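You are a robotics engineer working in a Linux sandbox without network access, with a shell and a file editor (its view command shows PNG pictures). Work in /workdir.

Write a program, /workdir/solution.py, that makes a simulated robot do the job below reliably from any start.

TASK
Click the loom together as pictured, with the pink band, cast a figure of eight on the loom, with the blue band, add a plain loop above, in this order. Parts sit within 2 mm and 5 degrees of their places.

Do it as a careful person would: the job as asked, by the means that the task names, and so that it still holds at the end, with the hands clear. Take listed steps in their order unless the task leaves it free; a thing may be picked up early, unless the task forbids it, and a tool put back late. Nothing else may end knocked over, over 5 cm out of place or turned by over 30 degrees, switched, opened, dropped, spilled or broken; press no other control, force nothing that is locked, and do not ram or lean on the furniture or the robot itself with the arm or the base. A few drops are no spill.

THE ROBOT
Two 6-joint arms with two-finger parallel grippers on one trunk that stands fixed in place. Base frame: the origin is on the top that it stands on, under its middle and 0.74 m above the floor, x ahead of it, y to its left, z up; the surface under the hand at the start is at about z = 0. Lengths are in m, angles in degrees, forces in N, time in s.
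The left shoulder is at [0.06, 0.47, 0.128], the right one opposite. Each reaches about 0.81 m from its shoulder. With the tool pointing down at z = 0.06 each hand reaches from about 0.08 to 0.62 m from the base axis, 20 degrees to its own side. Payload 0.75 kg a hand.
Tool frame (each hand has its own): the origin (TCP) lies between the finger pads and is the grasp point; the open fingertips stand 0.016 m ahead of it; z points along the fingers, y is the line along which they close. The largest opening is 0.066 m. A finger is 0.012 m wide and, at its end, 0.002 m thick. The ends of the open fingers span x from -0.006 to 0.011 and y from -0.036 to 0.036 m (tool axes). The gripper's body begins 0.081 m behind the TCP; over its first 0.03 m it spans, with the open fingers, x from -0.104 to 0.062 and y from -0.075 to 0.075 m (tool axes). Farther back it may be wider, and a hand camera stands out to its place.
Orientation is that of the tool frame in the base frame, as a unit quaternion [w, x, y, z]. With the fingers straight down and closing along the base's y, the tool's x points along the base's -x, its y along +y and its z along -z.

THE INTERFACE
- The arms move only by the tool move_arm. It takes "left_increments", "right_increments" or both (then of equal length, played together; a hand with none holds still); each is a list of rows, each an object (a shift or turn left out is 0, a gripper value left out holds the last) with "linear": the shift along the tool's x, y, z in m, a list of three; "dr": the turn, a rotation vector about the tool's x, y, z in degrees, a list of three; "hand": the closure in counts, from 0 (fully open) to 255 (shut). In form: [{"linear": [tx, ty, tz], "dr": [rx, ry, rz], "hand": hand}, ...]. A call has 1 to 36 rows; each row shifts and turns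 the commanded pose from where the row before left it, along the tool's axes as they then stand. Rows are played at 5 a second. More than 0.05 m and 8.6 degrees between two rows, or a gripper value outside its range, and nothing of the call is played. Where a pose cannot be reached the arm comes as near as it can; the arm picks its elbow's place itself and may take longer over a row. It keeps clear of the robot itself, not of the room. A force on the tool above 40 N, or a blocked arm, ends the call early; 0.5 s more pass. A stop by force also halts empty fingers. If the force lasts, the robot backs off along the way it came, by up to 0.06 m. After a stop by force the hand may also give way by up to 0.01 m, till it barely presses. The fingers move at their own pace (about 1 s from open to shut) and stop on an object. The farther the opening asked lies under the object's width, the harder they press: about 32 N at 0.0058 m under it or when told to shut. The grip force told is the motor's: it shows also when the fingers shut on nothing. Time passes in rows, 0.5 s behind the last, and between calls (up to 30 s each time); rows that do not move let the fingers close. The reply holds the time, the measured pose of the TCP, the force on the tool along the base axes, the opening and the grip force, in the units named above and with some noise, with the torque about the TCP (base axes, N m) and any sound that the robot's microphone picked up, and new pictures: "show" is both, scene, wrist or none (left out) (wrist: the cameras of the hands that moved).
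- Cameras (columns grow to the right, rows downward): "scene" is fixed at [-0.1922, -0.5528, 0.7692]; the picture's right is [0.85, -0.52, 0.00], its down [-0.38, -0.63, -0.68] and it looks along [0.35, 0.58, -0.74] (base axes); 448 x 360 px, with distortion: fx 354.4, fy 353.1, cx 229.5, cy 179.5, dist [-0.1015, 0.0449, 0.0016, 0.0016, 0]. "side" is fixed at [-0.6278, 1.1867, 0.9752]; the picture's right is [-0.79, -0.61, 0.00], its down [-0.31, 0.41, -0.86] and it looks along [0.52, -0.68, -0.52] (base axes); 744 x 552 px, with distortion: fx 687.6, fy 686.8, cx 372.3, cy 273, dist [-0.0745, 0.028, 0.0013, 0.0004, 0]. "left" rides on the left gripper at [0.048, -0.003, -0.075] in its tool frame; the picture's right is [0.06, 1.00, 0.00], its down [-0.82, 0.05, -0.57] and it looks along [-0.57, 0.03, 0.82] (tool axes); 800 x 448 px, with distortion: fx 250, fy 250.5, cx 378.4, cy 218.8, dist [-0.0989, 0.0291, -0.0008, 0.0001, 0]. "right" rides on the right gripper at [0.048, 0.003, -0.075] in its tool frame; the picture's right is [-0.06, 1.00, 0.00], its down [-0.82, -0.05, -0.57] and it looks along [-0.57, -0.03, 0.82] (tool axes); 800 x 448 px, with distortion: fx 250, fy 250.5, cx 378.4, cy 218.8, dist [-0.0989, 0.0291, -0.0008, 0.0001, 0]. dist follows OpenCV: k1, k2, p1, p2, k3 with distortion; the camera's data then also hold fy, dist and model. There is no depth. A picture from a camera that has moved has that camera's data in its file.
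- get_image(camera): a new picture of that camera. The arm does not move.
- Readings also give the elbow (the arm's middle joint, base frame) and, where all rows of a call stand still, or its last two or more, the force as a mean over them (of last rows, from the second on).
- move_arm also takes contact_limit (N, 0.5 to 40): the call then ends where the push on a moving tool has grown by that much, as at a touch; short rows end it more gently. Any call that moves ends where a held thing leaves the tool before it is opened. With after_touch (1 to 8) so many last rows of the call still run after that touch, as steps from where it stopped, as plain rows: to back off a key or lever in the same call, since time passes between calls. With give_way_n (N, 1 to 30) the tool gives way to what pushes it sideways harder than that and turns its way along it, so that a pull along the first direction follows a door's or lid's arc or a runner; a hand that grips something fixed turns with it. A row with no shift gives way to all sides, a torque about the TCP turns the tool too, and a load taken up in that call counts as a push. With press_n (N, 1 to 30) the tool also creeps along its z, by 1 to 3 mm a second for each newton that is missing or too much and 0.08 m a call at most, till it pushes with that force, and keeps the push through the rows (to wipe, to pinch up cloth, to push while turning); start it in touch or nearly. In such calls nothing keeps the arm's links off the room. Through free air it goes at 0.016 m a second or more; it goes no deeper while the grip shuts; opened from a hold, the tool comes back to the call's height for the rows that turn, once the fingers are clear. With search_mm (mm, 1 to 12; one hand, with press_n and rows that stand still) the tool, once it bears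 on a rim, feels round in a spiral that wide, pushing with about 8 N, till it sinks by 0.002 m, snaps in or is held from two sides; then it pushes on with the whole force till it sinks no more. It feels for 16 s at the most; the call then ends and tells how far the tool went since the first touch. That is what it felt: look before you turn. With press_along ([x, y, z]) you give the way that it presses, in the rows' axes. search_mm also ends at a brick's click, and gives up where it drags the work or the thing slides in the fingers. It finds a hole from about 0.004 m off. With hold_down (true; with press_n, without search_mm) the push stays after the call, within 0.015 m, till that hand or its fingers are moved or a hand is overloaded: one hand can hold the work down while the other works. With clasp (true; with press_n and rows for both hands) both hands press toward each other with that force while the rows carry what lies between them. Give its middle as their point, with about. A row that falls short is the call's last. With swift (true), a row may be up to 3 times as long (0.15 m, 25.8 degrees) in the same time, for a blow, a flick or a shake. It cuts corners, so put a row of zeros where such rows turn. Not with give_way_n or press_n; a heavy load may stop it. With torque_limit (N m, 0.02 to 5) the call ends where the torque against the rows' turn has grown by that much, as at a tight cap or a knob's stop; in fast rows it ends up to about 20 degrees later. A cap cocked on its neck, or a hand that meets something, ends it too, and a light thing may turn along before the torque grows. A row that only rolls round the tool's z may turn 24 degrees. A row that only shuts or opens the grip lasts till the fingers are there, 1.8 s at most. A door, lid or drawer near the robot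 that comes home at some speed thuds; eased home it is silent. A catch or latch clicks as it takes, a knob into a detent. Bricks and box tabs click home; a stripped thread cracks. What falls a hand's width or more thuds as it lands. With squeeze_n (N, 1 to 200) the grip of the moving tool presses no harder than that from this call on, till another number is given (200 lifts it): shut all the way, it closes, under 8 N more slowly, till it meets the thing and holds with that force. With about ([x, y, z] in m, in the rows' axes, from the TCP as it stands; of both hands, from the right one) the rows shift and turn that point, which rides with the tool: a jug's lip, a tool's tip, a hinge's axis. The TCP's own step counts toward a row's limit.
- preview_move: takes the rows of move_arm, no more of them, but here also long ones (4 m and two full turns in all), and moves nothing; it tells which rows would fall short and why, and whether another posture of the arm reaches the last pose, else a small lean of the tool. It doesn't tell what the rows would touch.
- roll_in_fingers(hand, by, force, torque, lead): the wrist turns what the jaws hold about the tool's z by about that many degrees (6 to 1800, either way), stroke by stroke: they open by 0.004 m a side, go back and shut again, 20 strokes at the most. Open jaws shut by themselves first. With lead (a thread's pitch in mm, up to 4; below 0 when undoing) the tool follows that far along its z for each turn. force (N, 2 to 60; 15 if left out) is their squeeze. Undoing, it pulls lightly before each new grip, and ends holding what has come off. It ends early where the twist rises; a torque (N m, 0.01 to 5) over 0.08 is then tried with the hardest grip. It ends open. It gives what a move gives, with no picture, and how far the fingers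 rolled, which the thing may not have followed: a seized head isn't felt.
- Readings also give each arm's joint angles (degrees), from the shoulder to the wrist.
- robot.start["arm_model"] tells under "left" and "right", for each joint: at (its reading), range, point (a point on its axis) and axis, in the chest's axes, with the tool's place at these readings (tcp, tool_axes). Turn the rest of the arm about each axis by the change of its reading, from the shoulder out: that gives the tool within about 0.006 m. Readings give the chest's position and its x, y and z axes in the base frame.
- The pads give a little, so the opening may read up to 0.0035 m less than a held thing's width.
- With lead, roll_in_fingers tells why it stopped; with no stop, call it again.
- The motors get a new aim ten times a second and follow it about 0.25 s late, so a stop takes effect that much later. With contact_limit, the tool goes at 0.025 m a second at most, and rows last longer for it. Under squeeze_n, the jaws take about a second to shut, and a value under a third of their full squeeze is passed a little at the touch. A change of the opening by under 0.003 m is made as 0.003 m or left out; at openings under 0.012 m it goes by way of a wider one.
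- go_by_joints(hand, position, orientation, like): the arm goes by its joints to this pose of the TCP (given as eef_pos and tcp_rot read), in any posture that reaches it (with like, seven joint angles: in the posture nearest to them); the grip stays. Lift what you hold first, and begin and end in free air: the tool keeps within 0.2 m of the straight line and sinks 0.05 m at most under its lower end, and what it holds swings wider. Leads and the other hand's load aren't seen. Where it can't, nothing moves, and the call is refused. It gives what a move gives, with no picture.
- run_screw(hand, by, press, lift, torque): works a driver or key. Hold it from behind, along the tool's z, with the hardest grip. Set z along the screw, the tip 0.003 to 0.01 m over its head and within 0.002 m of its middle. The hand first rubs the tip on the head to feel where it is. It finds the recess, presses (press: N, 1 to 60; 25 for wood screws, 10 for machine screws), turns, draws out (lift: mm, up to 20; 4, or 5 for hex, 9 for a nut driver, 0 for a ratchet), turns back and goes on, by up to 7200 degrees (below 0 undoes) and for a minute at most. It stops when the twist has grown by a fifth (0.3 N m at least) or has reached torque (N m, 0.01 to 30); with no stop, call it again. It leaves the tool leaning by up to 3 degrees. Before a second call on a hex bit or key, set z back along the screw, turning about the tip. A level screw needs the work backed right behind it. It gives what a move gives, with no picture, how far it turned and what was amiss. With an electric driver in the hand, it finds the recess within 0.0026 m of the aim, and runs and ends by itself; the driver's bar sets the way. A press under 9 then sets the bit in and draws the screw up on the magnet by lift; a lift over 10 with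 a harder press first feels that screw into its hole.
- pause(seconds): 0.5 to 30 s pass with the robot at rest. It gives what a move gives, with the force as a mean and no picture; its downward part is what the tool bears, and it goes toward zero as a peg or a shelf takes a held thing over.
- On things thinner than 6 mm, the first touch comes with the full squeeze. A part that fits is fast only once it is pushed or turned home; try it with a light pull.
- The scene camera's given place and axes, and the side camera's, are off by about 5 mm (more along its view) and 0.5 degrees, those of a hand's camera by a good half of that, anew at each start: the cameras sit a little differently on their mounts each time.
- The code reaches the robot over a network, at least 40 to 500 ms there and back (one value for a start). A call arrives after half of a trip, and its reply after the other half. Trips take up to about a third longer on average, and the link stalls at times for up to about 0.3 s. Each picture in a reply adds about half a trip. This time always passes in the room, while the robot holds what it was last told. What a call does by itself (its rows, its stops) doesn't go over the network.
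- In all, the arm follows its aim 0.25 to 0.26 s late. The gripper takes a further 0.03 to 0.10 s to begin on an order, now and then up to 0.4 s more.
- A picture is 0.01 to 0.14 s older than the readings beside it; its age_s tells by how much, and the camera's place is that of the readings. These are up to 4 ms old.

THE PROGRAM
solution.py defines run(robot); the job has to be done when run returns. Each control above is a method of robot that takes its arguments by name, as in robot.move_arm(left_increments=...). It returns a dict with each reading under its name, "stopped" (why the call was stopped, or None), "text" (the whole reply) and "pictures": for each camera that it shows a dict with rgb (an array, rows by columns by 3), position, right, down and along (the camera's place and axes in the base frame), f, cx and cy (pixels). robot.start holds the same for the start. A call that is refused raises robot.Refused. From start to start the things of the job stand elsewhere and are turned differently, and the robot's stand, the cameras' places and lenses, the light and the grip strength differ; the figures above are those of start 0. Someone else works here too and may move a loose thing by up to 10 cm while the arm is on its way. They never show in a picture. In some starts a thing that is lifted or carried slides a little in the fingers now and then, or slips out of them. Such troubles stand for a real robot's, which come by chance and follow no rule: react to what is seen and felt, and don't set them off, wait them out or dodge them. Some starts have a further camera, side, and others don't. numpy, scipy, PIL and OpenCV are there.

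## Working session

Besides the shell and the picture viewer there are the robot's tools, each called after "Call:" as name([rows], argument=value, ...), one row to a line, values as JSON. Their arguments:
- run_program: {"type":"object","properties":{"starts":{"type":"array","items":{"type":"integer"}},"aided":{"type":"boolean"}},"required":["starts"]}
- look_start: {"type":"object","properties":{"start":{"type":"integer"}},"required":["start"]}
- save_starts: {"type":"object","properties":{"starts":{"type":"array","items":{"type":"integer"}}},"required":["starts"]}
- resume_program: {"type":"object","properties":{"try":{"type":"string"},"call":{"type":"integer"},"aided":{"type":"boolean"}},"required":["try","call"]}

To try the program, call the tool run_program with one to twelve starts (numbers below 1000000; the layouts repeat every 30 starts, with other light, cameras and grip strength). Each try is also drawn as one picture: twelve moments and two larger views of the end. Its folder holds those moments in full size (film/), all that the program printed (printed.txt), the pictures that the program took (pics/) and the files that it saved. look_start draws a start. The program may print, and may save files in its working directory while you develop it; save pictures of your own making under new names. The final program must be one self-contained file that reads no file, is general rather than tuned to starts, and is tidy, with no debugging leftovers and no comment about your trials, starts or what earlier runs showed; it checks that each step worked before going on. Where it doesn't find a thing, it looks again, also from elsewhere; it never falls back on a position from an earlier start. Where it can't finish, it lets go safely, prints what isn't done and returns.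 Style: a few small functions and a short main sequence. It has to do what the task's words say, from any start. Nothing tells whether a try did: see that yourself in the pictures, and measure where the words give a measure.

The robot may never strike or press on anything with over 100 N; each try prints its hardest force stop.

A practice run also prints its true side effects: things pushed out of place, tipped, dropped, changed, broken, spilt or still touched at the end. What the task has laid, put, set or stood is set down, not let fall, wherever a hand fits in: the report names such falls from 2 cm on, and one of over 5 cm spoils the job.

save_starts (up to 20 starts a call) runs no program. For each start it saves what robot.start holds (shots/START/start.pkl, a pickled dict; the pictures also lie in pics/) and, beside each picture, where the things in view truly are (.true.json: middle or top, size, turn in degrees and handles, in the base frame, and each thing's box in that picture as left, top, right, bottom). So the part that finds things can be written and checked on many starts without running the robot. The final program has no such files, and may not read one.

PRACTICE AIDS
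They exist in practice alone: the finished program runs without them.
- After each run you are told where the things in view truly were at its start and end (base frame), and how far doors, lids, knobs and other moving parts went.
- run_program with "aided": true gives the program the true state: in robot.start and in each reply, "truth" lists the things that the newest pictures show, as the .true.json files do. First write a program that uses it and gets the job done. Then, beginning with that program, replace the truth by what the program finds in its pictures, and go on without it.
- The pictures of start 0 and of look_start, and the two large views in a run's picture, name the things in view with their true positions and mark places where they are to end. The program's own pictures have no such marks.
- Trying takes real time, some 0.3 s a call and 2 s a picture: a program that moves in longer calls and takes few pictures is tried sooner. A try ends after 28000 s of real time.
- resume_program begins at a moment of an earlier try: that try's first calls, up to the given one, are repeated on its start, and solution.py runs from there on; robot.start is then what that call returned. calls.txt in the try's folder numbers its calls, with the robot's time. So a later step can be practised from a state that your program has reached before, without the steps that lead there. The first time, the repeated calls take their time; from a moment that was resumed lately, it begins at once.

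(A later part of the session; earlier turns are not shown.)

```bash
cd /workdir && ls && wc -l src/*
```

```text
dev
pics
runs
shots
solution.py
src
src_bak1
src_bak2
src_bak3
src_bak4
start0
tools
v
   75 src/10_geometry.py
  167 src/20_view.py
  164 src/25_parts.py
  285 src/30_arm.py
  294 src/40_scene.py
  165 src/45_search.py
  312 src/50_handling.py
  175 src/60_bands.py
   31 src/70_main.py
 1668 total
```

```bash
cd /workdir && cat src/60_bands.py src/70_main.py
```

```text
# ---------------------------------------------------------------- the bands

# How a band shows in a picture's tints, whether it is crossed, and how far down the pegs it goes (mm).
Band = namedtuple('Band', 'name shade crossed depth')
PINK = Band('pink band', lambda blue, magenta: np.minimum(-blue / 0.3, magenta / 0.5), True, 11)
BLUE = Band('blue band', lambda blue, magenta: np.minimum((blue - 0.55) / 0.4, (0.25 - magenta) / 0.2), False, 6)
RING, RING_MIDDLE, PINCH = 8.3 * MM, 15 * MM, 3.7 * MM
SEAT, ROW = 13.6 * MM, 16.7 * MM


def band_colour(view, band, points):
    """How clearly a picture shows the band's colour at these rows of points (0 to 1)."""
    return sample(np.float32(np.clip(band.shade(*view.tints()), 0, 1)), view.project(points))


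def pinch(scene, arm, ring):
    """A tool pose that takes the top of a standing ring, whose axis is its frame's x, by its faces."""
    for bend, lean, yaw in product((60, 45, 30), (0, 12, 24, 36, -12, -24), (90, -90)):
        pose = ring @ turn('x', lean) @ shift(z=RING - PINCH) @ turn('z', yaw) @ DOWN @ shift(*-TIP)
        if all(scene.allows(arm, shift(z=z) @ pose, margin=4) for z in (0, 0.05)) and arm.solve(pose)[2] > bend:
            return pose
    raise Trouble('the band stand is out of reach')


def take_band(scene, arm, band):
    """Find a band in the stand by its colour, pinch its top and lift it out."""
    ring, outline = scene.board @ shift(STAND, 0, RING_MIDDLE), carry(turn('y', 90), circle(0, 9.3, 0, 40))
    for height, along in ((0.05, 45), (0.025, 5)):
        scene.travel(arm, shift(z=height) @ pinch(scene, arm, ring), opening=0.03)
        places = np.mgrid[-6:6.1:0.5, -along:along:0.5, :1].reshape(3, -1).T * MM
        scores = band_colour(arm.look(), band, carry(ring, places[:, None] + outline)).mean(1)
        if scores.max() < 0.15:
            raise Trouble('the %s is not in the stand' % band.name)
        ring = ring @ shift(*places[scores > 0.85 * scores.max()].mean(0))
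        say('  ring', VIEWS[-1].name, round(scores.max(), 2), step_between(scene.board @ shift(STAND, 0, RING_MIDDLE), ring)[:2])  #DBG
    arm.grip(0.014)
    descend(arm, pinch(scene, arm, ring))
    arm.grip(0)
    arm.load = TIP[None] + [0, 0, 2 * RING]
    rise(arm, 0.04)


class Casting:
    """The last two pegs of a row: one hand casts on them, leaning outward, while the other watches along the row.

    Places are in mm from the top of the inner peg: x toward the outer peg, y aside and z up.
    """

    def __init__(self, scene, arm, row, lean, spin, twist):
        self.scene, self.arm, self.watcher = scene, arm, scene.arms[arm.sign > 0]
        self.pegs = scene.board @ flat(row, 0.09 * arm.sign, 90 * arm.sign, SEAT + PEG_TOP * MM)
        self.lean, self.spin, self.twist, self.aside = lean, spin, twist, 0.0

    def tool(self, x, z, twisted):
        place = shift(x * MM, self.aside * MM, z * MM)
        return self.pegs @ place @ self.lean @ turn('z', 90 + self.spin + twisted * self.twist) @ DOWN @ shift(*-TIP)

    def is_possible(self):
        stops = (3, 30, 0), (40, 0, 0), (30, -12, 0), (21, 2, 0.33), (21, 2, 0.67), (30, -12, 1), (40, 0, 1), (3, 30, 1)
        poses = [self.tool(*stop) for stop in stops]
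        return (all(self.scene.allows(self.arm, pose, margin=4) for pose in poses)
                and abs(np.diff([self.arm.solve(pose)[5] for pose in poses])).max() < 90
                and self.viewpoint() is not None and self.scene.permits(self.arm, poses))

    def viewpoint(self):
        """A pose of the watching hand with its camera over the row, clear of the casting hand."""
        sights = carry(self.pegs, np.array([[x, y, 0] for x in (-10, 28) for y in (-10, 10)]) * MM)
        hull = np.r_[HAND_HULL, finger_points(FULL_OPEN)]
        for back, tilt, yaw in product((0.03, 0.045, 0.06), (20, 35, 50, 5), (180, 160, 200, 135, 225, 90, 270)):
            place = shift(-back, 0, 0.11) @ turn('y', -tilt) @ turn('z', yaw) @ DOWN @ shift(*-self.watcher.mount[:3, 3])
            if (carry(place, hull)[:, 0].max() < -0.015 and self.scene.allows(self.watcher, self.pegs @ place, 0.02, 4)
                    and self.watcher.sees(self.pegs @ place, sights).all()):
                return self.pegs @ place
        return None

    def steer(self, stops, within=1.0):
        for stop in stops:
            self.arm.move(self.tool(*stop), stride=0.005)
            self.arm.settle(self.tool(*stop), within, max(within, 1.0), 4)
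            say('    steer', stop, round(self.aside, 1), (inv(self.pegs) @ self.arm.pose - inv(self.pegs) @ self.tool(*stop))[:3, 3] / MM, self.arm.force)  #DBG

    def strands(self, view, band, x, z):
        """The middle and the width of the band where it passes a place along the row; no width if it does not."""
        points = np.moveaxis(np.mgrid[x - 0.5:x + 0.6:0.5, -15:15:0.2, z:z + 0.5][..., 0], 0, -1)
        colour = band_colour(view, band, carry(self.pegs, points * MM)).mean(0)
        asides = points[0, colour > max(0.2, 0.4 * colour.max()), 1]
        if x in (-2, 3.5, 20): say('    strands', view.name, band.name, x, z, round(colour.max(), 2), asides[[0, -1]] if len(asides) else None)  #DBG
        return ((asides[0] + asides[-1]) / 2, asides[-1] - asides[0]) if len(asides) else (0.0, 0.0)

    def is_on(self, view, band):
        """Whether the band's strands part round both pegs, and cross between them if they should."""
        middles, widths = np.transpose([self.strands(view, band, x, -0.8 * band.depth) for x in range(2, 19, 2)])
        say('    on', view.name, band.name, middles.round(1), widths.round(1))  #DBG
        parted = min(widths[:3].max(), widths[-3:].max()) > 4.8 and widths[2:-2].all() and np.median(abs(middles)) < 1.2
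        return parted and (widths[2:-2].min() < 3.5 if band.crossed else np.median(widths) > 6)

    def hook(self, band, before, after):
        """Hang the band on the inner peg, twist it from one roll of the hand to another, and stretch it past the outer peg."""
        self.steer([(3, 14, before)])
        middle, width = self.strands(sight_board(self.scene, self.watcher), band, -2, 9)
        if not width:
            raise Trouble('the %s was lost' % band.name)
        self.aside = -middle * (width > 10)
        self.steer([(1, 3, before), (10, 3, before)])
        self.aside = 0.0
        self.steer([(18, 4, roll) for roll in np.linspace(before, after, 4 if band.crossed else 1)], 1.5)
        self.steer([(27, 4, after)])

    def sink(self, x, depth, roll):
        """Lower the fingertips behind the outer peg; tells whether they got past its rim."""
        for z in np.linspace(-1, -depth, 4):
            self.steer([(x, z, roll)], 0.8)
            if self.arm.force[2] > 2 * TOUCH:
                return False
        return True

    def lower(self, band, roll):
        """Centre the stretched band and lower it over the outer peg; tells whether it went round both."""
        past = 27.0
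        for _ in range(6):
            view = self.watcher.look()
            middle, width = self.strands(view, band, 20, 2)
            if not width or not self.strands(view, band, 3.5, -3)[1]:
                return False
            if abs(middle) > 0.7:
                self.aside -= middle * past / 20
            elif not self.sink(past, band.depth, roll):
                past += 1.5
            elif self.is_on(self.watcher.look(), band):
                return True
            self.steer([(past, 4, roll)], 0.7)
        return False

    def lay(self, band):
        """Cast the band that the hand holds, and let go of it; each new attempt starts from the hand's other roll."""
        self.scene.travel(self.arm, self.tool(3, 30, 0))
        sight_board(self.scene, self.arm)
        self.scene.travel(self.watcher, self.viewpoint(), opening=FULL_OPEN)
        checkpoint(self.scene, 'band in hand')  #DBG
        for before in (0, 1) * 3:
            after, self.aside = before ^ band.crossed, 0.0
            self.steer([(3, 30, before)], 3.0)
            self.hook(band, before, after)
            if self.lower(band, after):
                self.arm.grip(0.004)
                self.arm.load = NOTHING
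                return self.steer([(32, 1 - band.depth, after), (38, 6 - band.depth, after), (38, 20, after)], 3.0)
            self.steer([(27, 16, after), (15, 30, after)], 3.0)
        raise Trouble('the %s did not go round the pegs' % band.name)


def choose_casting(scene):
    """The most even way to cast at the loom's right end, where the pegs' caps overhang against the band's pull."""
    leans = [turn('z', heading) @ turn('y', slant) for heading, slant in ((0, 45), (15, 43), (25, 42))]
    turns = (0, -180), (15, -180), (-15, -165), (-15, -150), (30, -180)
    for lean, (spin, twist), row in product(leans, turns, (ROW, -ROW)):
        casting = Casting(scene, scene.arms[1], row, lean, spin, twist)
        if casting.is_possible():
            return casting
    raise Trouble('no two pegs are within reach')


def cast(scene, band):
    """Take a band from the stand and lay it round the two pegs."""
    scene.map_parts()
    scene.casting = casting = scene.casting or choose_casting(scene)
    say(band.name, casting.arm.side, casting.spin, casting.twist, (inv(scene.board) @ casting.pegs)[:2, 3] / MM); EXTRA['A'] = casting.pegs  #DBG
    scene.make_way(casting.arm)
    take_band(scene, casting.arm, band)
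    casting.lay(band)
    view = casting.watcher.look()
    if not all(casting.is_on(view, laid) for laid in {PINK, band}):
        raise Trouble('the %s does not lie as it should' % band.name)


# ---------------------------------------------------------------- the job

JOB = ([('cross piece %d' % (n + 1), fill_seat, Cross, flat(0, y, 0, SEAT))
        for n, y in enumerate((0.09, 0.03, -0.03, -0.09))]
       + [('peg bar %d' % (n + 1), fill_seat, Bar, flat(x, y, -90, SEAT))
          for n, (x, y) in enumerate(((ROW, 0.06), (ROW, -0.06), (-ROW, 0.06), (-ROW, -0.06)))]
       + [('the pink figure of eight', cast, PINK), ('the blue loop', cast, BLUE)])


def run(robot):
    scene, left = Scene(robot), list(JOB)
    try:
        survey = scene.prepare()
        for kind in (Cross, Bar):
            if STATE: left = left[scene.done:]; break  #DBG
            search(scene, kind, scene.board @ kind.rests[0], survey)
        say('found', [(p.name[0], p.middle * 1e3) for p in scene.loose])  #DBG
        while left:
            scene.done = len(JOB) - len(left); checkpoint(scene, 'before ' + left[0][0])  #DBG
            _, step, *details = left[0]
            step(scene, *details)
            left.pop(0)
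    except (Trouble, robot.Refused) as trouble:
        print('Stopped, as %s. Not done: %s.' % (trouble, ', '.join(name for name, *_ in left)))
    for arm in scene.arms[::-1]:
        with suppress(Trouble, robot.Refused):
            if len(arm.load):
                empty_hand(scene, arm)
            scene.park(arm)
```

```bash
cd /workdir && cat src/10_geometry.py src/20_view.py src/25_parts.py
```

```text
"""Click a band loom together and cast two bands on it.

The arms first calibrate themselves on the loom board.  After that every part is
found with a hand camera, measured again in the fingers, and checked once it is set.
Poses are 4x4 matrices in the base frame; lengths are metres and angles degrees.
"""
from collections import namedtuple
from contextlib import suppress
from functools import cached_property, lru_cache
from itertools import islice, product

import cv2
import numpy as np
from numpy.linalg import inv, norm
from scipy import ndimage
from scipy.optimize import least_squares
from scipy.spatial.transform import Rotation

MM = 0.001
UNITS = np.array([MM] * 3 + [np.pi / 180] * 3)


class Trouble(Exception):
    """A step did not work."""


# ---------------------------------------------------------------- geometry

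def shift(x=0.0, y=0.0, z=0.0):
    pose = np.eye(4)
    pose[:3, 3] = x, y, z
    return pose


def turn(axis, degrees):
    i, j = {'x': (1, 2), 'y': (2, 0), 'z': (0, 1)}[axis]
    pose = np.eye(4)
    pose[i, i] = pose[j, j] = np.cos(np.radians(degrees))
    pose[j, i] = np.sin(np.radians(degrees))
    pose[i, j] = -pose[j, i]
    return pose


def nudge(step):
    """The pose of a step of three shifts (mm) and a rotation vector (degrees)."""
    step = np.asarray(step, float) * UNITS
    pose = shift(*step[:3])
    pose[:3, :3] = cv2.Rodrigues(step[3:])[0]
    return pose


def step_between(a, b):
    """The step, in the axes of a, that leads from a to b."""
    pose = inv(a) @ b
    return np.r_[pose[:3, 3], Rotation.from_matrix(pose[:3, :3]).as_rotvec()] / UNITS


def carry(pose, points):
    return np.asarray(points, float) @ pose[:3, :3].T + pose[:3, 3]


def flat(x, y, yaw, z=0.0):
    return shift(x, y, z) @ turn('z', yaw)


def yaw_of(pose):
    return np.degrees(np.arctan2(pose[1, 0], pose[0, 0]))


def wrap(degrees):
    return (degrees + 180) % 360 - 180


DOWN = turn('y', 180)


# ---------------------------------------------------------------- pictures

# Silhouette edges of one finger near its tip: two ends and the outward side (tool axes, mm).
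FINGER_EDGES = np.array([[[9.0, 1.5, 16.0], [14.34, 12.34, -10.0], [1, 1, 0]],
                         [[-1.44, -0.03, 16.0], [-16.0, 4.02, -24.0], [0, -1, 0]]]) * MM


class View:
    """A hand camera's picture and where it was taken from."""

    def __init__(self, arm, picture):
        self.arm, self.joints, self.width = arm, arm.joints.copy(), arm.width
        self.picture = picture['rgb']
        self.matrix = np.array([[picture['f'], 0, picture['cx']],
                                [0, picture.get('fy', picture['f']), picture['cy']], [0, 0, 1]])
        self.dist = np.array(picture.get('dist', np.zeros(5)), float)
        self.pose = arm.pose @ arm.mount

    @property
    def rgb(self):
        return np.float32(self.picture)

    def project(self, points, pose=None):
        local = carry(inv(self.pose if pose is None else pose), points)
        depth = np.maximum(local[..., 2], 1e-3)
        x, y = np.clip(local[..., 0] / depth, -3, 3), np.clip(local[..., 1] / depth, -3, 3)
        k1, k2, p1, p2, k3 = self.dist
        r = x * x + y * y
        gain = 1 + r * (k1 + r * (k2 + r * k3))
        bent = np.stack([x * gain + 2 * p1 * x * y + p2 * (r + 2 * x * x),
                         y * gain + p1 * (r + 2 * y * y) + 2 * p2 * x * y], -1)
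        return bent * self.matrix[[0, 1], [0, 1]] + self.matrix[:2, 2]

    def on_plane(self, pixels, height):
        """Where the rays through these pixels meet a level plane."""
        rays = cv2.undistortPointsIter(np.array(pixels, float).reshape(-1, 1, 2), self.matrix, self.dist,
                                       None, None, (cv2.TERM_CRITERIA_COUNT, 30, 0)).reshape(-1, 2)
        rays = np.c_[rays, np.ones(len(rays))] @ self.pose[:3, :3].T
        return self.pose[:3, 3] + rays * (height - self.pose[2, 3]) / np.minimum(rays[:, 2:], -1e-3)

    def tints(self, rgb=None):
        """How much bluer and how much more magenta than the table each pixel is."""
        red, green, blue = np.moveaxis(np.log((self.rgb if rgb is None else rgb) + 4), -1, 0)
        return blue - red - self.arm.table_tint[0], (red + blue) / 2 - green - self.arm.table_tint[1]

    @cached_property
    def free(self):
        """The pixels that the hand's own fingers do not cover."""
        rows, columns = self.picture.shape[:2]
        hidden = np.zeros((rows, columns), np.uint8)
        (tip, outer, _), (heel, inner, _) = FINGER_EDGES
        for side in (-1, 1):
            points = (np.array([inner, heel, tip * [0.8, 0, 1.05], outer]) + [0, self.width / 2, 0]) * [1, side, 1]
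            a, b, c, d = self.project(points, self.arm.mount)
            border = columns * (side > 0)
            outline = [a + (a - b) * 3, a, b, c, d, [border, d[1] - 15], [border, 2 * rows]]
            cv2.fillPoly(hidden, [np.int32(outline)], 1)
        return np.float32(1 - cv2.dilate(hidden, np.ones((7, 7), np.uint8)))

    @cached_property
    def grain(self):
        """Each pixel's edge as a vector at twice the angle of its normal, longer (up to 1) the clearer it is."""
        down, right = np.gradient(cv2.GaussianBlur(np.log(self.rgb.mean(-1) + 8), (0, 0), 0.65))
        power = down ** 2 + right ** 2
        gain = cv2.erode(self.free, np.ones((3, 3))) / (power + 6 * np.median(power) + 1e-9)
        return np.float32(np.dstack([right ** 2 - down ** 2, 2 * right * down]) * gain[..., None])


def sample(image, pixels):
    pixels = np.float32(pixels)
    return cv2.remap(image, pixels[..., 0], pixels[..., 1], cv2.INTER_LINEAR)


def find_edges(view, pose, points, tangents, outward, reach, judge):
    """Search across projected model edges for the step that judge(colours) describes.

    judge gives a level that is high inside, and which samples may be inside and outside.
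    """
    pixels = view.project(points, pose)
    along = view.project(points + 1e-4 * tangents, pose) - pixels
    normals = along[:, ::-1] * [1, -1] / (norm(along, axis=1, keepdims=True) + 1e-12)
    normals *= np.sign(((view.project(points + 1e-4 * outward, pose) - pixels) * normals).sum(1))[:, None]
    steps = np.arange(-reach - 3, reach + 3.1, 0.5)
    level, inside, outside = judge(sample(view.rgb, pixels[:, None] + steps[:, None] * normals[:, None]))
    drop = (level[:, 4:-8] - level[:, 8:-4]) * (inside[:, :-12] & outside[:, 12:])
    best, rows = drop.argmax(1), np.arange(len(points))
    ramp = level[rows[:, None], best[:, None] + np.arange(13)]
    share = np.clip((ramp - ramp[:, -1:]) / (ramp[:, :1] - ramp[:, -1:] + 1e-9), 0, 1)
    found = pixels + normals * (steps[best] + 0.5 * (share.sum(1) - 0.5))[:, None]
    good = (drop[rows, best] > 0.08) & (found > 6).all(1) & (found < np.array(view.picture.shape[1::-1]) - 6).all(1)
    return points[good], found[good], normals[good]


def fit_camera(view, start, hinge, doubt, reaches, outline, judge):
    """The camera pose that lays outline(pose) on the picture's edges, its information and the edges' count.

    The fit steps from start about the frame hinge, by about as much as doubt allows.
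    """
    def posed(step):
        return hinge @ nudge(step) @ inv(hinge) @ start

    step, information, count = np.zeros(6), np.zeros((6, 6)), 0
    prior = np.diag(1 / np.asarray(doubt, float) ** 2)
    for reach in reaches:
        points, found, normals = find_edges(view, posed(step), *outline(posed(step)), reach, judge)
        if len(points) < 10:
            return start, np.zeros((6, 6)), 0
        for _ in range(3):
            miss = [((view.project(points, posed(step + change)) - found) * normals).sum(1)
                    for change in np.r_[np.zeros((1, 6)), np.eye(6) * 0.01]]
            slope = (np.array(miss[1:]) - miss[0]) / 0.01
            weight = 1 / ((reach / 4) ** 2 + miss[0] ** 2)
            information = slope * weight @ slope.T
            step = step - np.linalg.solve(information + prior, slope * weight @ miss[0] + prior @ step)
        count = int((abs(miss[0]) < 1).sum())
    view.last = points, found, miss[0]  #DBG
    return posed(step), information, count


def fit_fingers(view, start):
    """The camera's pose in the tool frame, from the outline of the fingers."""
    points, tangents, outward = [], [], []
    for a, b, out in FINGER_EDGES:
        for mirror in ([1, 1, 1], [1, -1, 1]):
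            for t in np.linspace(0.08, 1, 20):
                points.append((a + t * (b - a) + [0, view.width / 2, 0]) * mirror)
                tangents.append((b - a) / norm(b - a) * mirror)
                outward.append(out / MM * mirror)

    def judge(colours):
        light = colours.mean(-1)
        return -light / 200, light < 85, light > 95

    model = np.array(points), np.array(tangents), np.array(outward)
    return fit_camera(view, start, start, [3, 3, 5, 0.5, 0.5, 0.5], (30, 15, 8, 4, 2, 2), lambda _: model, judge)


BOARD_HALF = np.array([0.0421, 0.1402])
BOARD_TOP, BOARD_ROUNDING = 0.01, 0.0027


def fit_board(view, start, doubt, reaches):
    """The camera's pose in the board's frame, from the board's outline."""
    def outline(pose):
        points, tangents, outward = [], [], []
        for axis, (across, along) in enumerate((np.eye(3)[:2], np.eye(3)[1::-1])):
            spots = np.arange(4 * MM - BOARD_HALF[1 - axis], BOARD_HALF[1 - axis] - 3 * MM, 2 * MM)
            spots = spots[abs(spots) > 15 * MM * axis]
            for side in (-1, 1):
                slant = np.arctan2(BOARD_HALF[axis] - side * pose[axis, 3], pose[2, 3] - BOARD_TOP)
                inset, drop = BOARD_ROUNDING * (1 - np.array([np.cos(slant), np.sin(slant)]))
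                inset, height = (inset, BOARD_TOP - drop) if slant > 0 else (0.7 * MM, 0.5 * MM)
                edge = side * across * (BOARD_HALF[axis] - inset) + [0, 0, height]
                points += list(edge + spots[:, None] * along)
                tangents += [along] * len(spots)
                outward += [side * across] * len(spots)
        return np.array(points), np.array(tangents), np.array(outward)

    def judge(colours):
        blue, magenta = view.tints(colours)
        light = colours.mean(-1)
        plain = abs(magenta) < 0.2
        return blue, (blue > 0.28) & plain & (light > 30), (blue < 0.14) & plain & (light > 50)

    return fit_camera(view, start, start, doubt, reaches, outline, judge)



# ---------------------------------------------------------------- the parts as they look

def mirrored(corners):
    """Corners (mm) and their mirror images in x and y."""
    return np.concatenate([np.array(corners, float) * [x, y, 1] for x in (-1, 1) for y in (-1, 1)]) * MM


def circle(x, radius, z, count=12):
    angles = np.linspace(0, 2 * np.pi, count, endpoint=False)
    return np.c_[x + radius * np.cos(angles), radius * np.sin(angles), np.full(count, z)] * MM


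# A cross piece as convex solids: tabs, floor, box, side walls and studs.
STUD = 16.2
CROSS_SOLIDS = ([mirrored([(x, y, z) for x, y in corners for z in (0, top)])
                 for corners, top in (([(21.35, 2.7), (18.6, 4.5)], 0.7), ([(14.2, 4.5), (10.6, 7)], 0.7), ([(8.3, 7)], 8.85))]
                + [mirrored([(10.6, 0.7, 0), (10.6, 0.7, 8.85)]) + [0, y * MM, 0] for y in (-6.3, 6.3)]
                + [np.r_[circle(x, 2.9, 0.7), circle(x, 2.9, 4.9), circle(x, 1.55, 7.4)] for x in (-STUD, STUD)])


def silhouette(view, pose, solids):
    """Points on the visible outline of a union of convex solids, with tangents and outward sides."""
    outlines = [solid[cv2.convexHull(np.float32(view.project(solid, pose)), returnPoints=False)[:, 0]]
                for solid in solids]
    hulls = [np.float32(view.project(corners, pose)) for corners in outlines]
    rows = []
    for corners, own in zip(outlines, hulls):
        for a, b in zip(corners, np.roll(corners, -1, 0)):
            count = int(norm(b - a) / (0.7 * MM)) + 1
            points = a + (np.arange(count)[:, None] + 0.5) / count * (b - a)
            rows += [(point, (b - a) / norm(b - a), (point - corners.mean(0)) / MM)
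                     for point, pixel in zip(points, view.project(points, pose))
                     if all(cv2.pointPolygonTest(hull, pixel, True) < 0.05 for hull in hulls if hull is not own)]
    rows = np.array(rows)
    return rows[sample(view.free, view.project(rows[:, 0], pose)[None])[0] > 0.99].transpose(1, 0, 2)


def purple(colours):
    """How purple colours are: about 0.4 to 1 on a cross piece and 0 beside it."""
    red, green, blue = np.moveaxis(colours, -1, 0)
    return (np.minimum(red, blue) - green) / (colours.max(-1) + 10)


def fit_cross(view, guess, doubt, reaches=(16, 8, 4, 2, 2)):
    """A cross piece's pose from its outline, or None."""
    def judge(colours):
        red, green, blue = np.moveaxis(colours, -1, 0)
        return ((red + blue) / 2 - green) / 60, purple(colours) > 0.2, purple(colours) < 0.12

    camera, _, count = fit_camera(view, inv(guess) @ view.pose, np.eye(4), doubt, reaches,
                                  lambda pose: silhouette(view, pose, CROSS_SOLIDS), judge)
    view.count = count  #DBG
    return view.pose @ inv(camera) if count > 40 else None


def painted(view, pose, solids):
    """The pixels that convex solids cover."""
    mask = np.zeros(view.picture.shape[:2], np.uint8)
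    for solid in solids:
        cv2.fillConvexPoly(mask, cv2.convexHull(np.int32(view.project(carry(pose, solid)).round())), 1)
    return mask > 0


def purple_patches(view, known):
    """Labels of the purple patches in a picture, without the cross pieces at these known poses."""
    colour = purple(cv2.blur(view.rgb, (3, 3)))
    mask = ndimage.binary_closing(ndimage.binary_propagation(colour > 0.25, mask=colour > 0.1), np.ones((3, 3)))
    for pose in known:
        if carry(inv(view.pose), pose[:3, 3])[2] > 0.04:
            mask[painted(view, pose, [mirrored([(24, 10, -2), (24, 10, 12)])])] = 0
    return ndimage.label(ndimage.binary_fill_holes(mask))[0]


def spot_crosses(view, patches, height):
    """Level frames in the middles of the cross pieces that a picture shows whole, were they at this height."""
    inside = ndimage.binary_erosion(view.free, iterations=2)
    places = []
    for rows, columns in ndimage.value_indices(patches, ignore_value=0).values():
        if 40 < len(rows) < 12000 and inside[rows, columns].all():
            spots = view.on_plane(np.c_[columns, rows], height)[:, :2]
            spread, axes = np.linalg.eigh(np.cov(spots.T))
            if 8 * MM < np.sqrt(spread[1]) < 15 * MM and 2 * MM < np.sqrt(abs(spread[0])) < 8 * MM:
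                places.append(flat(*spots.mean(0), np.degrees(np.arctan2(axes[1, 1], axes[0, 1])), height))
    return places


# A peg bar as upright cylinders (mm): place along it, radius, bottom and top.
PEGS, PEG_TOP, BORE = np.arange(-50, 51, 20), 23.0, 3.0
BAR_CYLINDERS = np.array([(x, 4.4, 1.5 * (abs(x) == 30), 8.5) for x in range(-50, 51, 10)]
                         + [(x, *size) for x in PEGS for size in ((2.6, 8.5, 21), (3.3, 21, PEG_TOP))])
ON_ITS_SIDE = shift(0, 11.5 * MM, 4.5 * MM) @ turn('x', 92)


def bar_edges(eye):
    """Points and tangents of the edges that a bar shows to an eye in its frame; those seen through it are left out."""
    rows = []
    for x, radius, bottom, top in BAR_CYLINDERS:
        rims = [(radius, bottom), (radius, top)] + [(BORE, bottom), (BORE, top)] * (x not in PEGS)
        rows += [(point, np.cross([0, 0, 1], point - [x * MM, 0, 0])) for size, z in rims for point in circle(x, size, z, 24)
                 if z < 20 or point[0] / MM < x + 1]
        across = np.cross([0, 0, 1], eye - [x * MM, 0, 0])
        rows += [(np.array([x, 0, z]) * MM + side * radius * MM * across / norm(across), [0, 0, MM])
                 for side in (-1, 1) for z in np.arange(bottom + 0.5, top)]
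    points, tangents = np.transpose(rows, (1, 0, 2))
    rays = points[:, None] / MM + np.arange(0.5, 30)[:, None] * ((eye - points) / norm(eye - points, axis=1)[:, None])[:, None]
    seen = np.ones(len(points), bool)
    for x, radius, bottom, top in BAR_CYLINDERS:
        off = np.hypot(rays[..., 0] - x, rays[..., 1])
        seen &= ~((off < radius - 0.1) & (off > (BORE + 0.1) * (x not in PEGS)) & (rays[..., 2] > bottom) & (rays[..., 2] < top)).any(1)
    return points[seen], tangents[seen]


def edge_match(view, pose, points, tangents, steps, blur=0.9):
    """How well the picture's grain runs along a model's edges (0 to 1), for each of these steps from its pose."""
    along = view.project(carry(pose, points + 0.05 * tangents)) - view.project(carry(pose, points))
    right, down = (along / norm(along, axis=1, keepdims=True)).T
    steps = np.asarray(steps) * UNITS
    moved = points @ Rotation.from_rotvec(steps[:, 3:]).as_matrix().transpose(0, 2, 1) + steps[:, None, :3]
    found = sample(np.dstack([cv2.GaussianBlur(view.grain, (0, 0), blur), view.free]), view.project(moved, inv(pose) @ view.pose))
    match = found[..., 0] * (down ** 2 - right ** 2) - found[..., 1] * 2 * right * down
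    return match.sum(1) / np.maximum(found[..., 2].sum(1), 0.4 * len(points))


def fit_bar(view, guess, doubt):
    """The pose near a guess at which a bar's edges lie best on the picture's, and how much they stand out."""
    points, tangents = bar_edges(inv(guess)[:3] @ view.pose[:, 3])
    random, doubt = np.random.default_rng(0), np.asarray(doubt, float)
    steps = random.normal(size=(3000, 6)) * doubt
    for blur, spread, thin in ((1.6, 0.8, 3), (1.2, 0.4, 2), (0.9, 0.2, 1), (0.9, 0.1, 1), (0.9, 0, 1)):
        match = edge_match(view, guess, points[::thin], tangents[::thin], steps, blur)
        best = steps[np.argsort(0.002 * ((steps / doubt) ** 2).sum(1) - match)[:20]]
        steps = np.r_[best, np.repeat(best, 12, 0) + random.normal(size=(240, 6)) * np.minimum(spread, doubt / 2)]
    pose = guess @ nudge(best[0])
    shifts = np.array([0, -10, 10, -20, 20] if doubt[0] > 3 else [0])
    here, *beside = (edge_match(view, pose, points, tangents, np.outer(shifts + off, np.eye(6)[0])) for off in (0, -5, 5))
    return pose @ shift(shifts[here.argmax()] * MM), (here - np.mean(beside, 0))[here.argmax()]


def sparkle(view):
    """Fine detail, which gives a clear bar away on the plain table."""
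    grey = cv2.GaussianBlur(view.rgb.mean(-1), (0, 0), 0.7)
    plain = np.float32(cv2.medianBlur(np.uint8(grey), 7))
    detail = abs(grey - plain)
    return cv2.GaussianBlur(np.clip(20 * (detail - 2 * np.median(detail) - 0.5) / (plain + 20), 0, 1), (0, 0), 1)


def spot_combs(detail, known, step):
    """Cells, yaws and scores of comb shapes in a map of fine detail; known marks the cells that count."""
    ticks = np.arange(-0.066, 0.0661, step) / MM
    best, yaws = np.zeros(detail.shape), np.zeros(detail.shape)
    for yaw in range(0, 360, 4):
        along, across, _ = np.moveaxis(carry(turn('z', -yaw), np.dstack([*np.meshgrid(ticks, ticks, indexing='ij'), 0 * ticks[None].repeat(len(ticks), 0)])), -1, 0)
        barrels = (abs(along) < 54.5) & (abs(across - 7) < 4.5)
        pegs = (abs(along) < 54.5) & (abs(along % 20 - 10) < 3.3) & (abs(across + 5) < 7)
        around = (abs(along) < 63) & (abs(across) < 18) & ~ndimage.binary_dilation(barrels | pegs)
        barrels, pegs, around = (cv2.filter2D(np.float32(detail * known), -1, np.float32(mask / mask.sum()))
                                 for mask in (barrels, pegs, around))
        score = np.sqrt(np.maximum(barrels - around, 0) * np.maximum(pegs - around, 0))
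        yaws[score > best] = yaw
        best = np.maximum(best, score)
    peaks = np.argwhere((best == ndimage.maximum_filter(best, int(0.03 / step))) & (best > 0.02))
    return sorted(((best[i, j], (i, j), yaws[i, j]) for i, j in peaks), reverse=True)
```

```bash
cd /workdir && cat src/30_arm.py
```

```text
# ---------------------------------------------------------------- arms

SHOULDER = np.array([0.06, 0.47, 0.128])
UPPER_ARM = np.array([0.05955, 0.0, 0.3])
FOREARM, HAND = 0.3, 0.2
JOINT_LOW = np.array([-170, -100, 16, -170, 8, -171])
JOINT_HIGH = np.array([170, 66, 174, 170, 121, 171])
SLACK = np.array([0.12, 0.95, 0.45, 0.12, 0.18, 0.2])
STIFFNESS = np.array([4, 6, 6, 1.5, 2.7, 1])
STILL = np.array([0.025, 0.03, 0.03, 0.05, 0.05, 0.1])
FULL_OPEN, TOUCH = 0.066, 4.0
TIP = np.array([2.5, 0.0, 15.3]) * MM

# Outermost points of the hand behind the fingers (tool axes, mm).
HAND_HULL = np.array([[x, y, z] for x in (-25, 25) for y in (-75, 0, 75) for z in (-81, -111)]
                     + [[x, y, z] for x, z in ((-104, -100), (-80, -88), (-100, -135)) for y in (-23, 23)]
                     + [[x, y, z] for x, z in ((62, -75), (48, -66)) for y in (-10, 10)]
                     + [[x, y, z] for x in (-35, 35) for y in (-35, 35) for z in (-150, -225)]) * MM
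NOTHING = np.zeros((0, 3))


class Arm:
    """One arm: its calibrated kinematics, and motion that makes up for its joints' friction."""

    def __init__(self, robot, side):
        self.robot, self.side, self.sign = robot, side, 1 if side == 'left' else -1
        self.shoulder = SHOULDER * [1, self.sign, 1]
        self.offsets = np.zeros(6)
        self.stand = self.tweak = np.eye(4)
        self.table_tint = np.zeros(2)
        self.load, self.snapped = NOTHING, False
        self.read(robot.start)
        self.aim, self.slack = self.joints.copy(), SLACK
        self.sense, self.driven = np.zeros(6), np.zeros(6, bool)
        picture = robot.start['pictures'][side]
        camera = shift(*picture['position'])
        camera[:3, :3] = Rotation.from_matrix(np.c_[picture['right'], picture['down'], picture['along']]).as_matrix()
        self.mount = inv(self.forward(self.joints)) @ camera
        self.open_view = View(self, picture)
        self.open_view.width = FULL_OPEN

    def forward(self, q):
        s = self.sign
        return (shift(*self.shoulder) @ turn('z', -s * q[0]) @ turn('y', q[1]) @ shift(*UPPER_ARM)
                @ turn('y', q[2] - 90) @ shift(FOREARM) @ turn('x', -s * q[3]) @ turn('y', q[4])
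                @ shift(HAND) @ turn('x', -s * q[5]) @ turn('y', 90))

    def backward(self, pose):
        """Joint angles for a tool pose, elbow up; they are NaN out of reach."""
        x, y, z = pose[:3, 3] - HAND * pose[:3, 2] - self.shoulder
        out, upper = np.hypot(x, y), norm(UPPER_ARM)
        cosine = (upper ** 2 + out ** 2 + z ** 2 - FOREARM ** 2) / (2 * upper * np.hypot(out, z))
        if abs(cosine) > 1:
            return np.full(6, np.nan)
        rise = np.arctan2(z, out) + np.arccos(cosine)
        swing, lean, dip = np.degrees([np.arctan2(y, x), np.arctan2(UPPER_ARM[2], UPPER_ARM[0]) - rise,
                                       np.arctan2(upper * np.sin(rise) - z, out - upper * np.cos(rise))])
        wrist = (turn('z', swing) @ turn('y', dip)).T @ pose @ turn('y', -90)
        roll, bend, spin = np.degrees([np.arctan2(wrist[1, 0], -wrist[2, 0]), np.arccos(np.clip(wrist[0, 0], -1, 1)),
                                       np.arctan2(wrist[0, 1], wrist[0, 2])])
        return np.array([-self.sign * swing, lean, 90 + dip - lean, -self.sign * roll, bend, -self.sign * spin])

    def read(self, reply):
        """Take in a reply; the joint readings are rounded, so the tool's position refines them."""
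        self.reply = reply
        joints = np.delete(reply[self.side + '_joint angles'], 2)
        places = np.array([self.forward(joints + step)[:3, 3] for step in np.eye(7, 6, -1) * 0.1]) / MM
        slope = (places[1:] - places[0]) / 0.1
        miss = np.array(reply[self.side + '_eef_pos']) / MM - places[0]
        self.joints = joints + slope @ np.linalg.solve(slope.T @ slope + 4 * np.eye(3), miss)
        self.width = reply[self.side + '_width']
        self.force = np.array(reply.get(self.side + '_mean force', reply[self.side + '_wrist_force']))
        self.snapped |= 'snap' in reply.get('text', '')

    @property
    def pose(self):
        """Where the tool truly is."""
        return self.pose_at(self.joints)

    def pose_at(self, joints):
        return self.tweak @ self.stand @ self.forward(joints + self.offsets)

    def solve(self, pose):
        """The joint readings at which the tool truly has this pose."""
        joints = self.backward(inv(self.tweak @ self.stand) @ pose) - self.offsets
        joints[5] = wrap(joints[5])
        return joints

    def reaches(self, pose, margin=0.0):
        joints = self.solve(pose)
        return bool(((joints > JOINT_LOW + margin) & (joints < JOINT_HIGH - margin)).all())

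    def lifted(self, pose, by):
        """A pose lifted by so much, and drawn toward the middle of the arm's reach as far as that needs."""
        inward = (self.shoulder - pose[:3, 3]) * [1, 1, 0]
        inward *= np.sign(norm(inward) - 0.3) / norm(inward)
        poses = (shift(*inward * back + [0, 0, max(by, 0)]) @ pose for back in np.arange(0, 0.2, 0.005))
        return next((place for place in poses if self.reaches(place)), pose)

    def sees(self, pose, points):
        """Which of these points the camera would see well clear of the open fingers, with the tool at this pose."""
        pixels = self.open_view.project(points, pose @ self.mount)
        return sample(self.open_view.free, pixels[:, None] + [[12, 12], [12, -12], [-12, 12], [-12, -12]]).min(1) > 0.99

    def elbow(self, joints):
        """The corner of the upper arm, which swings out behind the shoulder when the hand comes near."""
        return carry(shift(*self.shoulder) @ turn('z', -self.sign * joints[0]) @ turn('y', joints[1]), UPPER_ARM * [0, 0, 1])

    def line_to(self, goal, stride=0.03, swing=7.0):
        """Joint angles along a straight way to the goal that starts and ends gently."""
        start, last = self.pose, self.solve(goal)
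        axis = np.cross(start[:3, 2], goal[:3, 2])
        lean = axis / (norm(axis) + 1e-12) * np.degrees(np.arctan2(norm(axis), start[:3, 2] @ goal[:3, 2]))
        lean = np.r_[0, 0, 0, lean @ start[:3, :3]]
        spin = yaw_of(inv(start @ nudge(lean)) @ goal)

        def way(shares):
            joints = np.array([self.solve(shift(*t * (goal - start)[:3, 3]) @ start @ nudge(t * lean)
                                          @ turn('z', t * spin)) for t in shares])
            joints[:, 5] = np.unwrap(np.r_[self.joints[5], joints[:, 5]], period=360)[1:]
            return joints

        if np.isnan(way(np.linspace(0, 1, 9))).any():
            raise Trouble('a place is out of reach')
        spin += self.sign * (way(np.linspace(0, 1, 9))[-1, 5] - last[5])
        count = int(np.ceil(max(norm((goal - start)[:3, 3]) / stride, np.hypot(norm(lean), spin) / swing)))
        joints = way(eased(count))
        if not ((joints > JOINT_LOW - 3) & (joints < JOINT_HIGH + 3)).all():
            raise Trouble('a way is out of reach')
        return joints

    def play(self, rows, **options):
        """Send rows to the arm, in as many calls as they need."""
        for first in range(0, len(rows), 36):
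            extra = options if first + 36 >= len(rows) else {}
            self.read(self.robot.move_arm(**{self.side + '_increments': rows[first:first + 36]}, **extra))
            if self.reply['stopped']:
                self.aim = self.joints.copy()
                raise Trouble('the %s arm was stopped (%s)' % (self.side, self.reply['stopped']))
        return self.reply

    def rows_to(self, aim):
        """Rows that take the motors' aim to these joint angles."""
        step = step_between(self.forward(self.aim), self.forward(aim))
        self.aim = aim
        return rows_for(step, int(np.ceil(max(norm(step[:3]) / 48, norm(step[3:]) / 8.4, 1))))

    def may_go(self, stops):
        """Whether the robot lets the arm go through these joint angles, with their slack, past its own body."""
        stops = [self.aim, *stops] + [stops[-1] + SLACK * [0, lean, 1, 0, 0, 0] for lean in (-1, 1)]
        shares = np.linspace(0, 1, min(36 // (len(stops) - 1), 5), endpoint=False)
        poses = [self.forward(a + share * (b - a)) for a, b in zip(stops, stops[1:]) for share in shares]
        rows = [rows_for(step_between(a, b), 1)[0] for a, b in zip(poses, poses[1:] + [self.forward(stops[-1])])]
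        try:
            return 'fall short' not in self.robot.preview_move(**{self.side + '_increments': rows})['text']
        except self.robot.Refused:
            return False

    def follow(self, way, opening=None):
        """Go through joint angles, each joint's aim leading by the slack that its friction leaves."""
        rows, start, reached, sense = [], self.joints, self.joints, np.zeros(6)
        idle = np.where(self.driven, self.joints, self.aim)
        for joints in way:
            moving = abs(joints - reached) > STILL
            sense = np.where(moving, np.sign(joints - reached), sense)
            reached = np.where(moving, joints, reached)
            rows += self.rows_to(np.where(sense == 0, idle, reached + sense * self.slack))
        if opening is not None:
            rows[0]['hand'] = counts_for(opening)
        self.driven = sense != 0
        self.play(rows + [{}])
        TRACE.append((self.side, start, reached, self.joints, sense, self.sense, self.slack, self.force, len(rows)))  #DBG
        if self.force[2] < TOUCH:
            self.learn_slack(sense, abs(reached - start), (reached - self.joints) * sense)
        self.sense = np.where(self.driven, sense, self.sense)

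    def learn_slack(self, sense, travel, lag):
        """After a free move, learn from each joint's lag how wide its slack is and where its aim lies in it."""
        turned_back = (sense * self.sense < 0) & (travel < 3)
        self.slack = np.clip(self.slack + turned_back * np.clip(lag - 0.15 * SLACK, -0.4, 0.4) / 4, SLACK / 2, 1.5 * SLACK)
        lead = np.where(sense == 0, np.clip(self.aim - self.joints, -self.slack, self.slack), sense * self.slack)
        trust = np.where((lag > 0.6 * travel) | (travel.max() > 3), 1, 0.5)
        self.aim = self.aim + trust * (self.joints + lead - self.aim)

    def move(self, goal, stride=0.03, **options):
        self.follow(self.line_to(goal, stride), **options)

    def slope(self):
        """How the tool steps (base axes; mm and degrees) for a degree of each joint."""
        steps = [step_between(self.pose, self.pose_at(self.joints + 0.1 * joint)) / 0.1 for joint in np.eye(6)]
        return np.kron(np.eye(2), self.pose[:3, :3]) @ np.transpose(steps)

    def correction(self, goal, least):
        """The joint steps to a goal near by; shoulder and elbow rest if theirs is under least."""
        miss = np.kron(np.eye(2), self.pose[:3, :3]) @ step_between(self.pose, goal)
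        slope = self.slope()
        for joint in (1, 2):
            slope[:, joint] *= abs(np.linalg.lstsq(slope, miss, rcond=1e-4)[0][joint]) > least[joint - 1]
        return np.linalg.lstsq(slope, miss, rcond=1e-4)[0]

    def settle(self, goal, across=0.6, upright=1.0, tries=8):
        """Correct until the tool is within so many mm of the goal, level and in height, unless it bears on something."""
        for _ in range(tries):
            miss = (self.pose - goal)[:3, 3] / MM
            TRACE.append(('settle', _, miss, step_between(goal, self.pose)[3:]))  #DBG
            if norm(miss[:2]) < across and abs(miss[2]) < upright and norm(step_between(goal, self.pose)[3:]) < 1.2:
                break
            if self.force[2] < 2 * TOUCH:
                self.follow([self.joints + self.correction(goal, (0.3, 0.12))])

    def swung_to(self, height):
        """The joint angles with which the shoulder alone brings the tool to this height."""
        joints = self.joints.copy()
        for _ in range(2):
            joints[1] += (height - self.pose_at(joints)[2, 3]) / MM / self.slope()[2, 1]
        return joints

    def land(self, goal, across, depth=0.0):
        """Come down onto a goal from just over it, and on by some depth, unless the tool touches something before.

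        The shoulder lowers the tool only while the other joints keep it within so many mm of its line.
        """
        for count in range(20):
            height = (self.pose - goal)[2, 3]
            if height < 0.6 * MM - depth or self.force[2] > TOUCH:
                break
            landing = self.pose_at(self.swung_to(goal[2, 3]))
            miss = step_between(goal, landing)
            TRACE.append(('land', count, miss, height / MM, self.force))  #DBG
            steps = self.correction(self.pose @ inv(landing) @ goal, (0, 0.2))
            if height < 0.6 * MM or norm(miss * [1, 1, 1, 0.3, 0.3, 0.6]) < across * (1 + count / 10) + height / MM / 4:
                steps = self.swung_to(self.pose[2, 3] - min(0.7 * (height + depth), max(height / 2, 2.5 * MM))) - self.joints
            elif height / MM - steps[1] * self.slope()[2, 1] > 1.5:
                steps[1] = 0
            self.follow([self.joints + steps])

    def push(self, force):
        """Bring the force on the tool toward one that is straight up and this strong."""
        torques = np.degrees(self.slope()[:3].T * MM) @ ([0, 0, force] - self.force)
        self.play(self.rows_to(self.aim - torques / STIFFNESS) + [{}] * 3)

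    def relax(self):
        """Aim at where the arm is, so that it neither presses nor creeps."""
        self.play(self.rows_to(self.joints.copy()))

    def grip(self, opening, squeeze=200):
        self.play([{'hand': counts_for(opening)}] + [{}] * 2, squeeze_n=squeeze)

    def look(self):
        """A picture from this hand's camera, once the arm has come to rest."""
        view = View(self, self.play([{}], show='wrist')['pictures'][self.side])
        note_view(view)  #DBG
        return view


def rows_for(step, count):
    return [{'linear': ((nudge(step * k / count)[:3, :3].T @ step[:3]) * MM / count).tolist(),
             'dr': (step[3:] / count).tolist()} for k in range(count)]


@lru_cache
def finger_points(opening):
    """Points on the outside of both fingers, from their ends up."""
    return np.array([[x, side * (opening / MM / 2 + inner + 0.4 * up * inner), TIP[2] / MM - up]
                     for up in range(0, 97, 6) for x in (-1.5 - 0.36 * up, 2.5, 6.5 + 0.21 * up)
                     for side in (-1, 1) for inner in (0, 0.5, 1)]) * MM


def eased(count):
    """Shares of a way of so many full steps that starts and ends gently."""
    speeds = np.r_[0.5, np.ones(count), 0.5] if count > 1 else np.ones(1)
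    return np.cumsum(speeds) / speeds.sum()


def way_through(stops):
    """Joint angles in small steps through these stops."""
    lengths = np.r_[0, np.cumsum((abs(np.diff(stops, axis=0)) / [4, 4, 5, 7, 7, 7]).max(1) + 1e-6)]
    shares = eased(int(np.ceil(lengths[-1]))) * lengths[-1]
    return np.transpose([np.interp(shares, lengths, angles) for angles in np.transpose(stops)])


def counts_for(opening):
    return int(np.clip(round(255 * (1 - opening / FULL_OPEN)), 0, 255))
```

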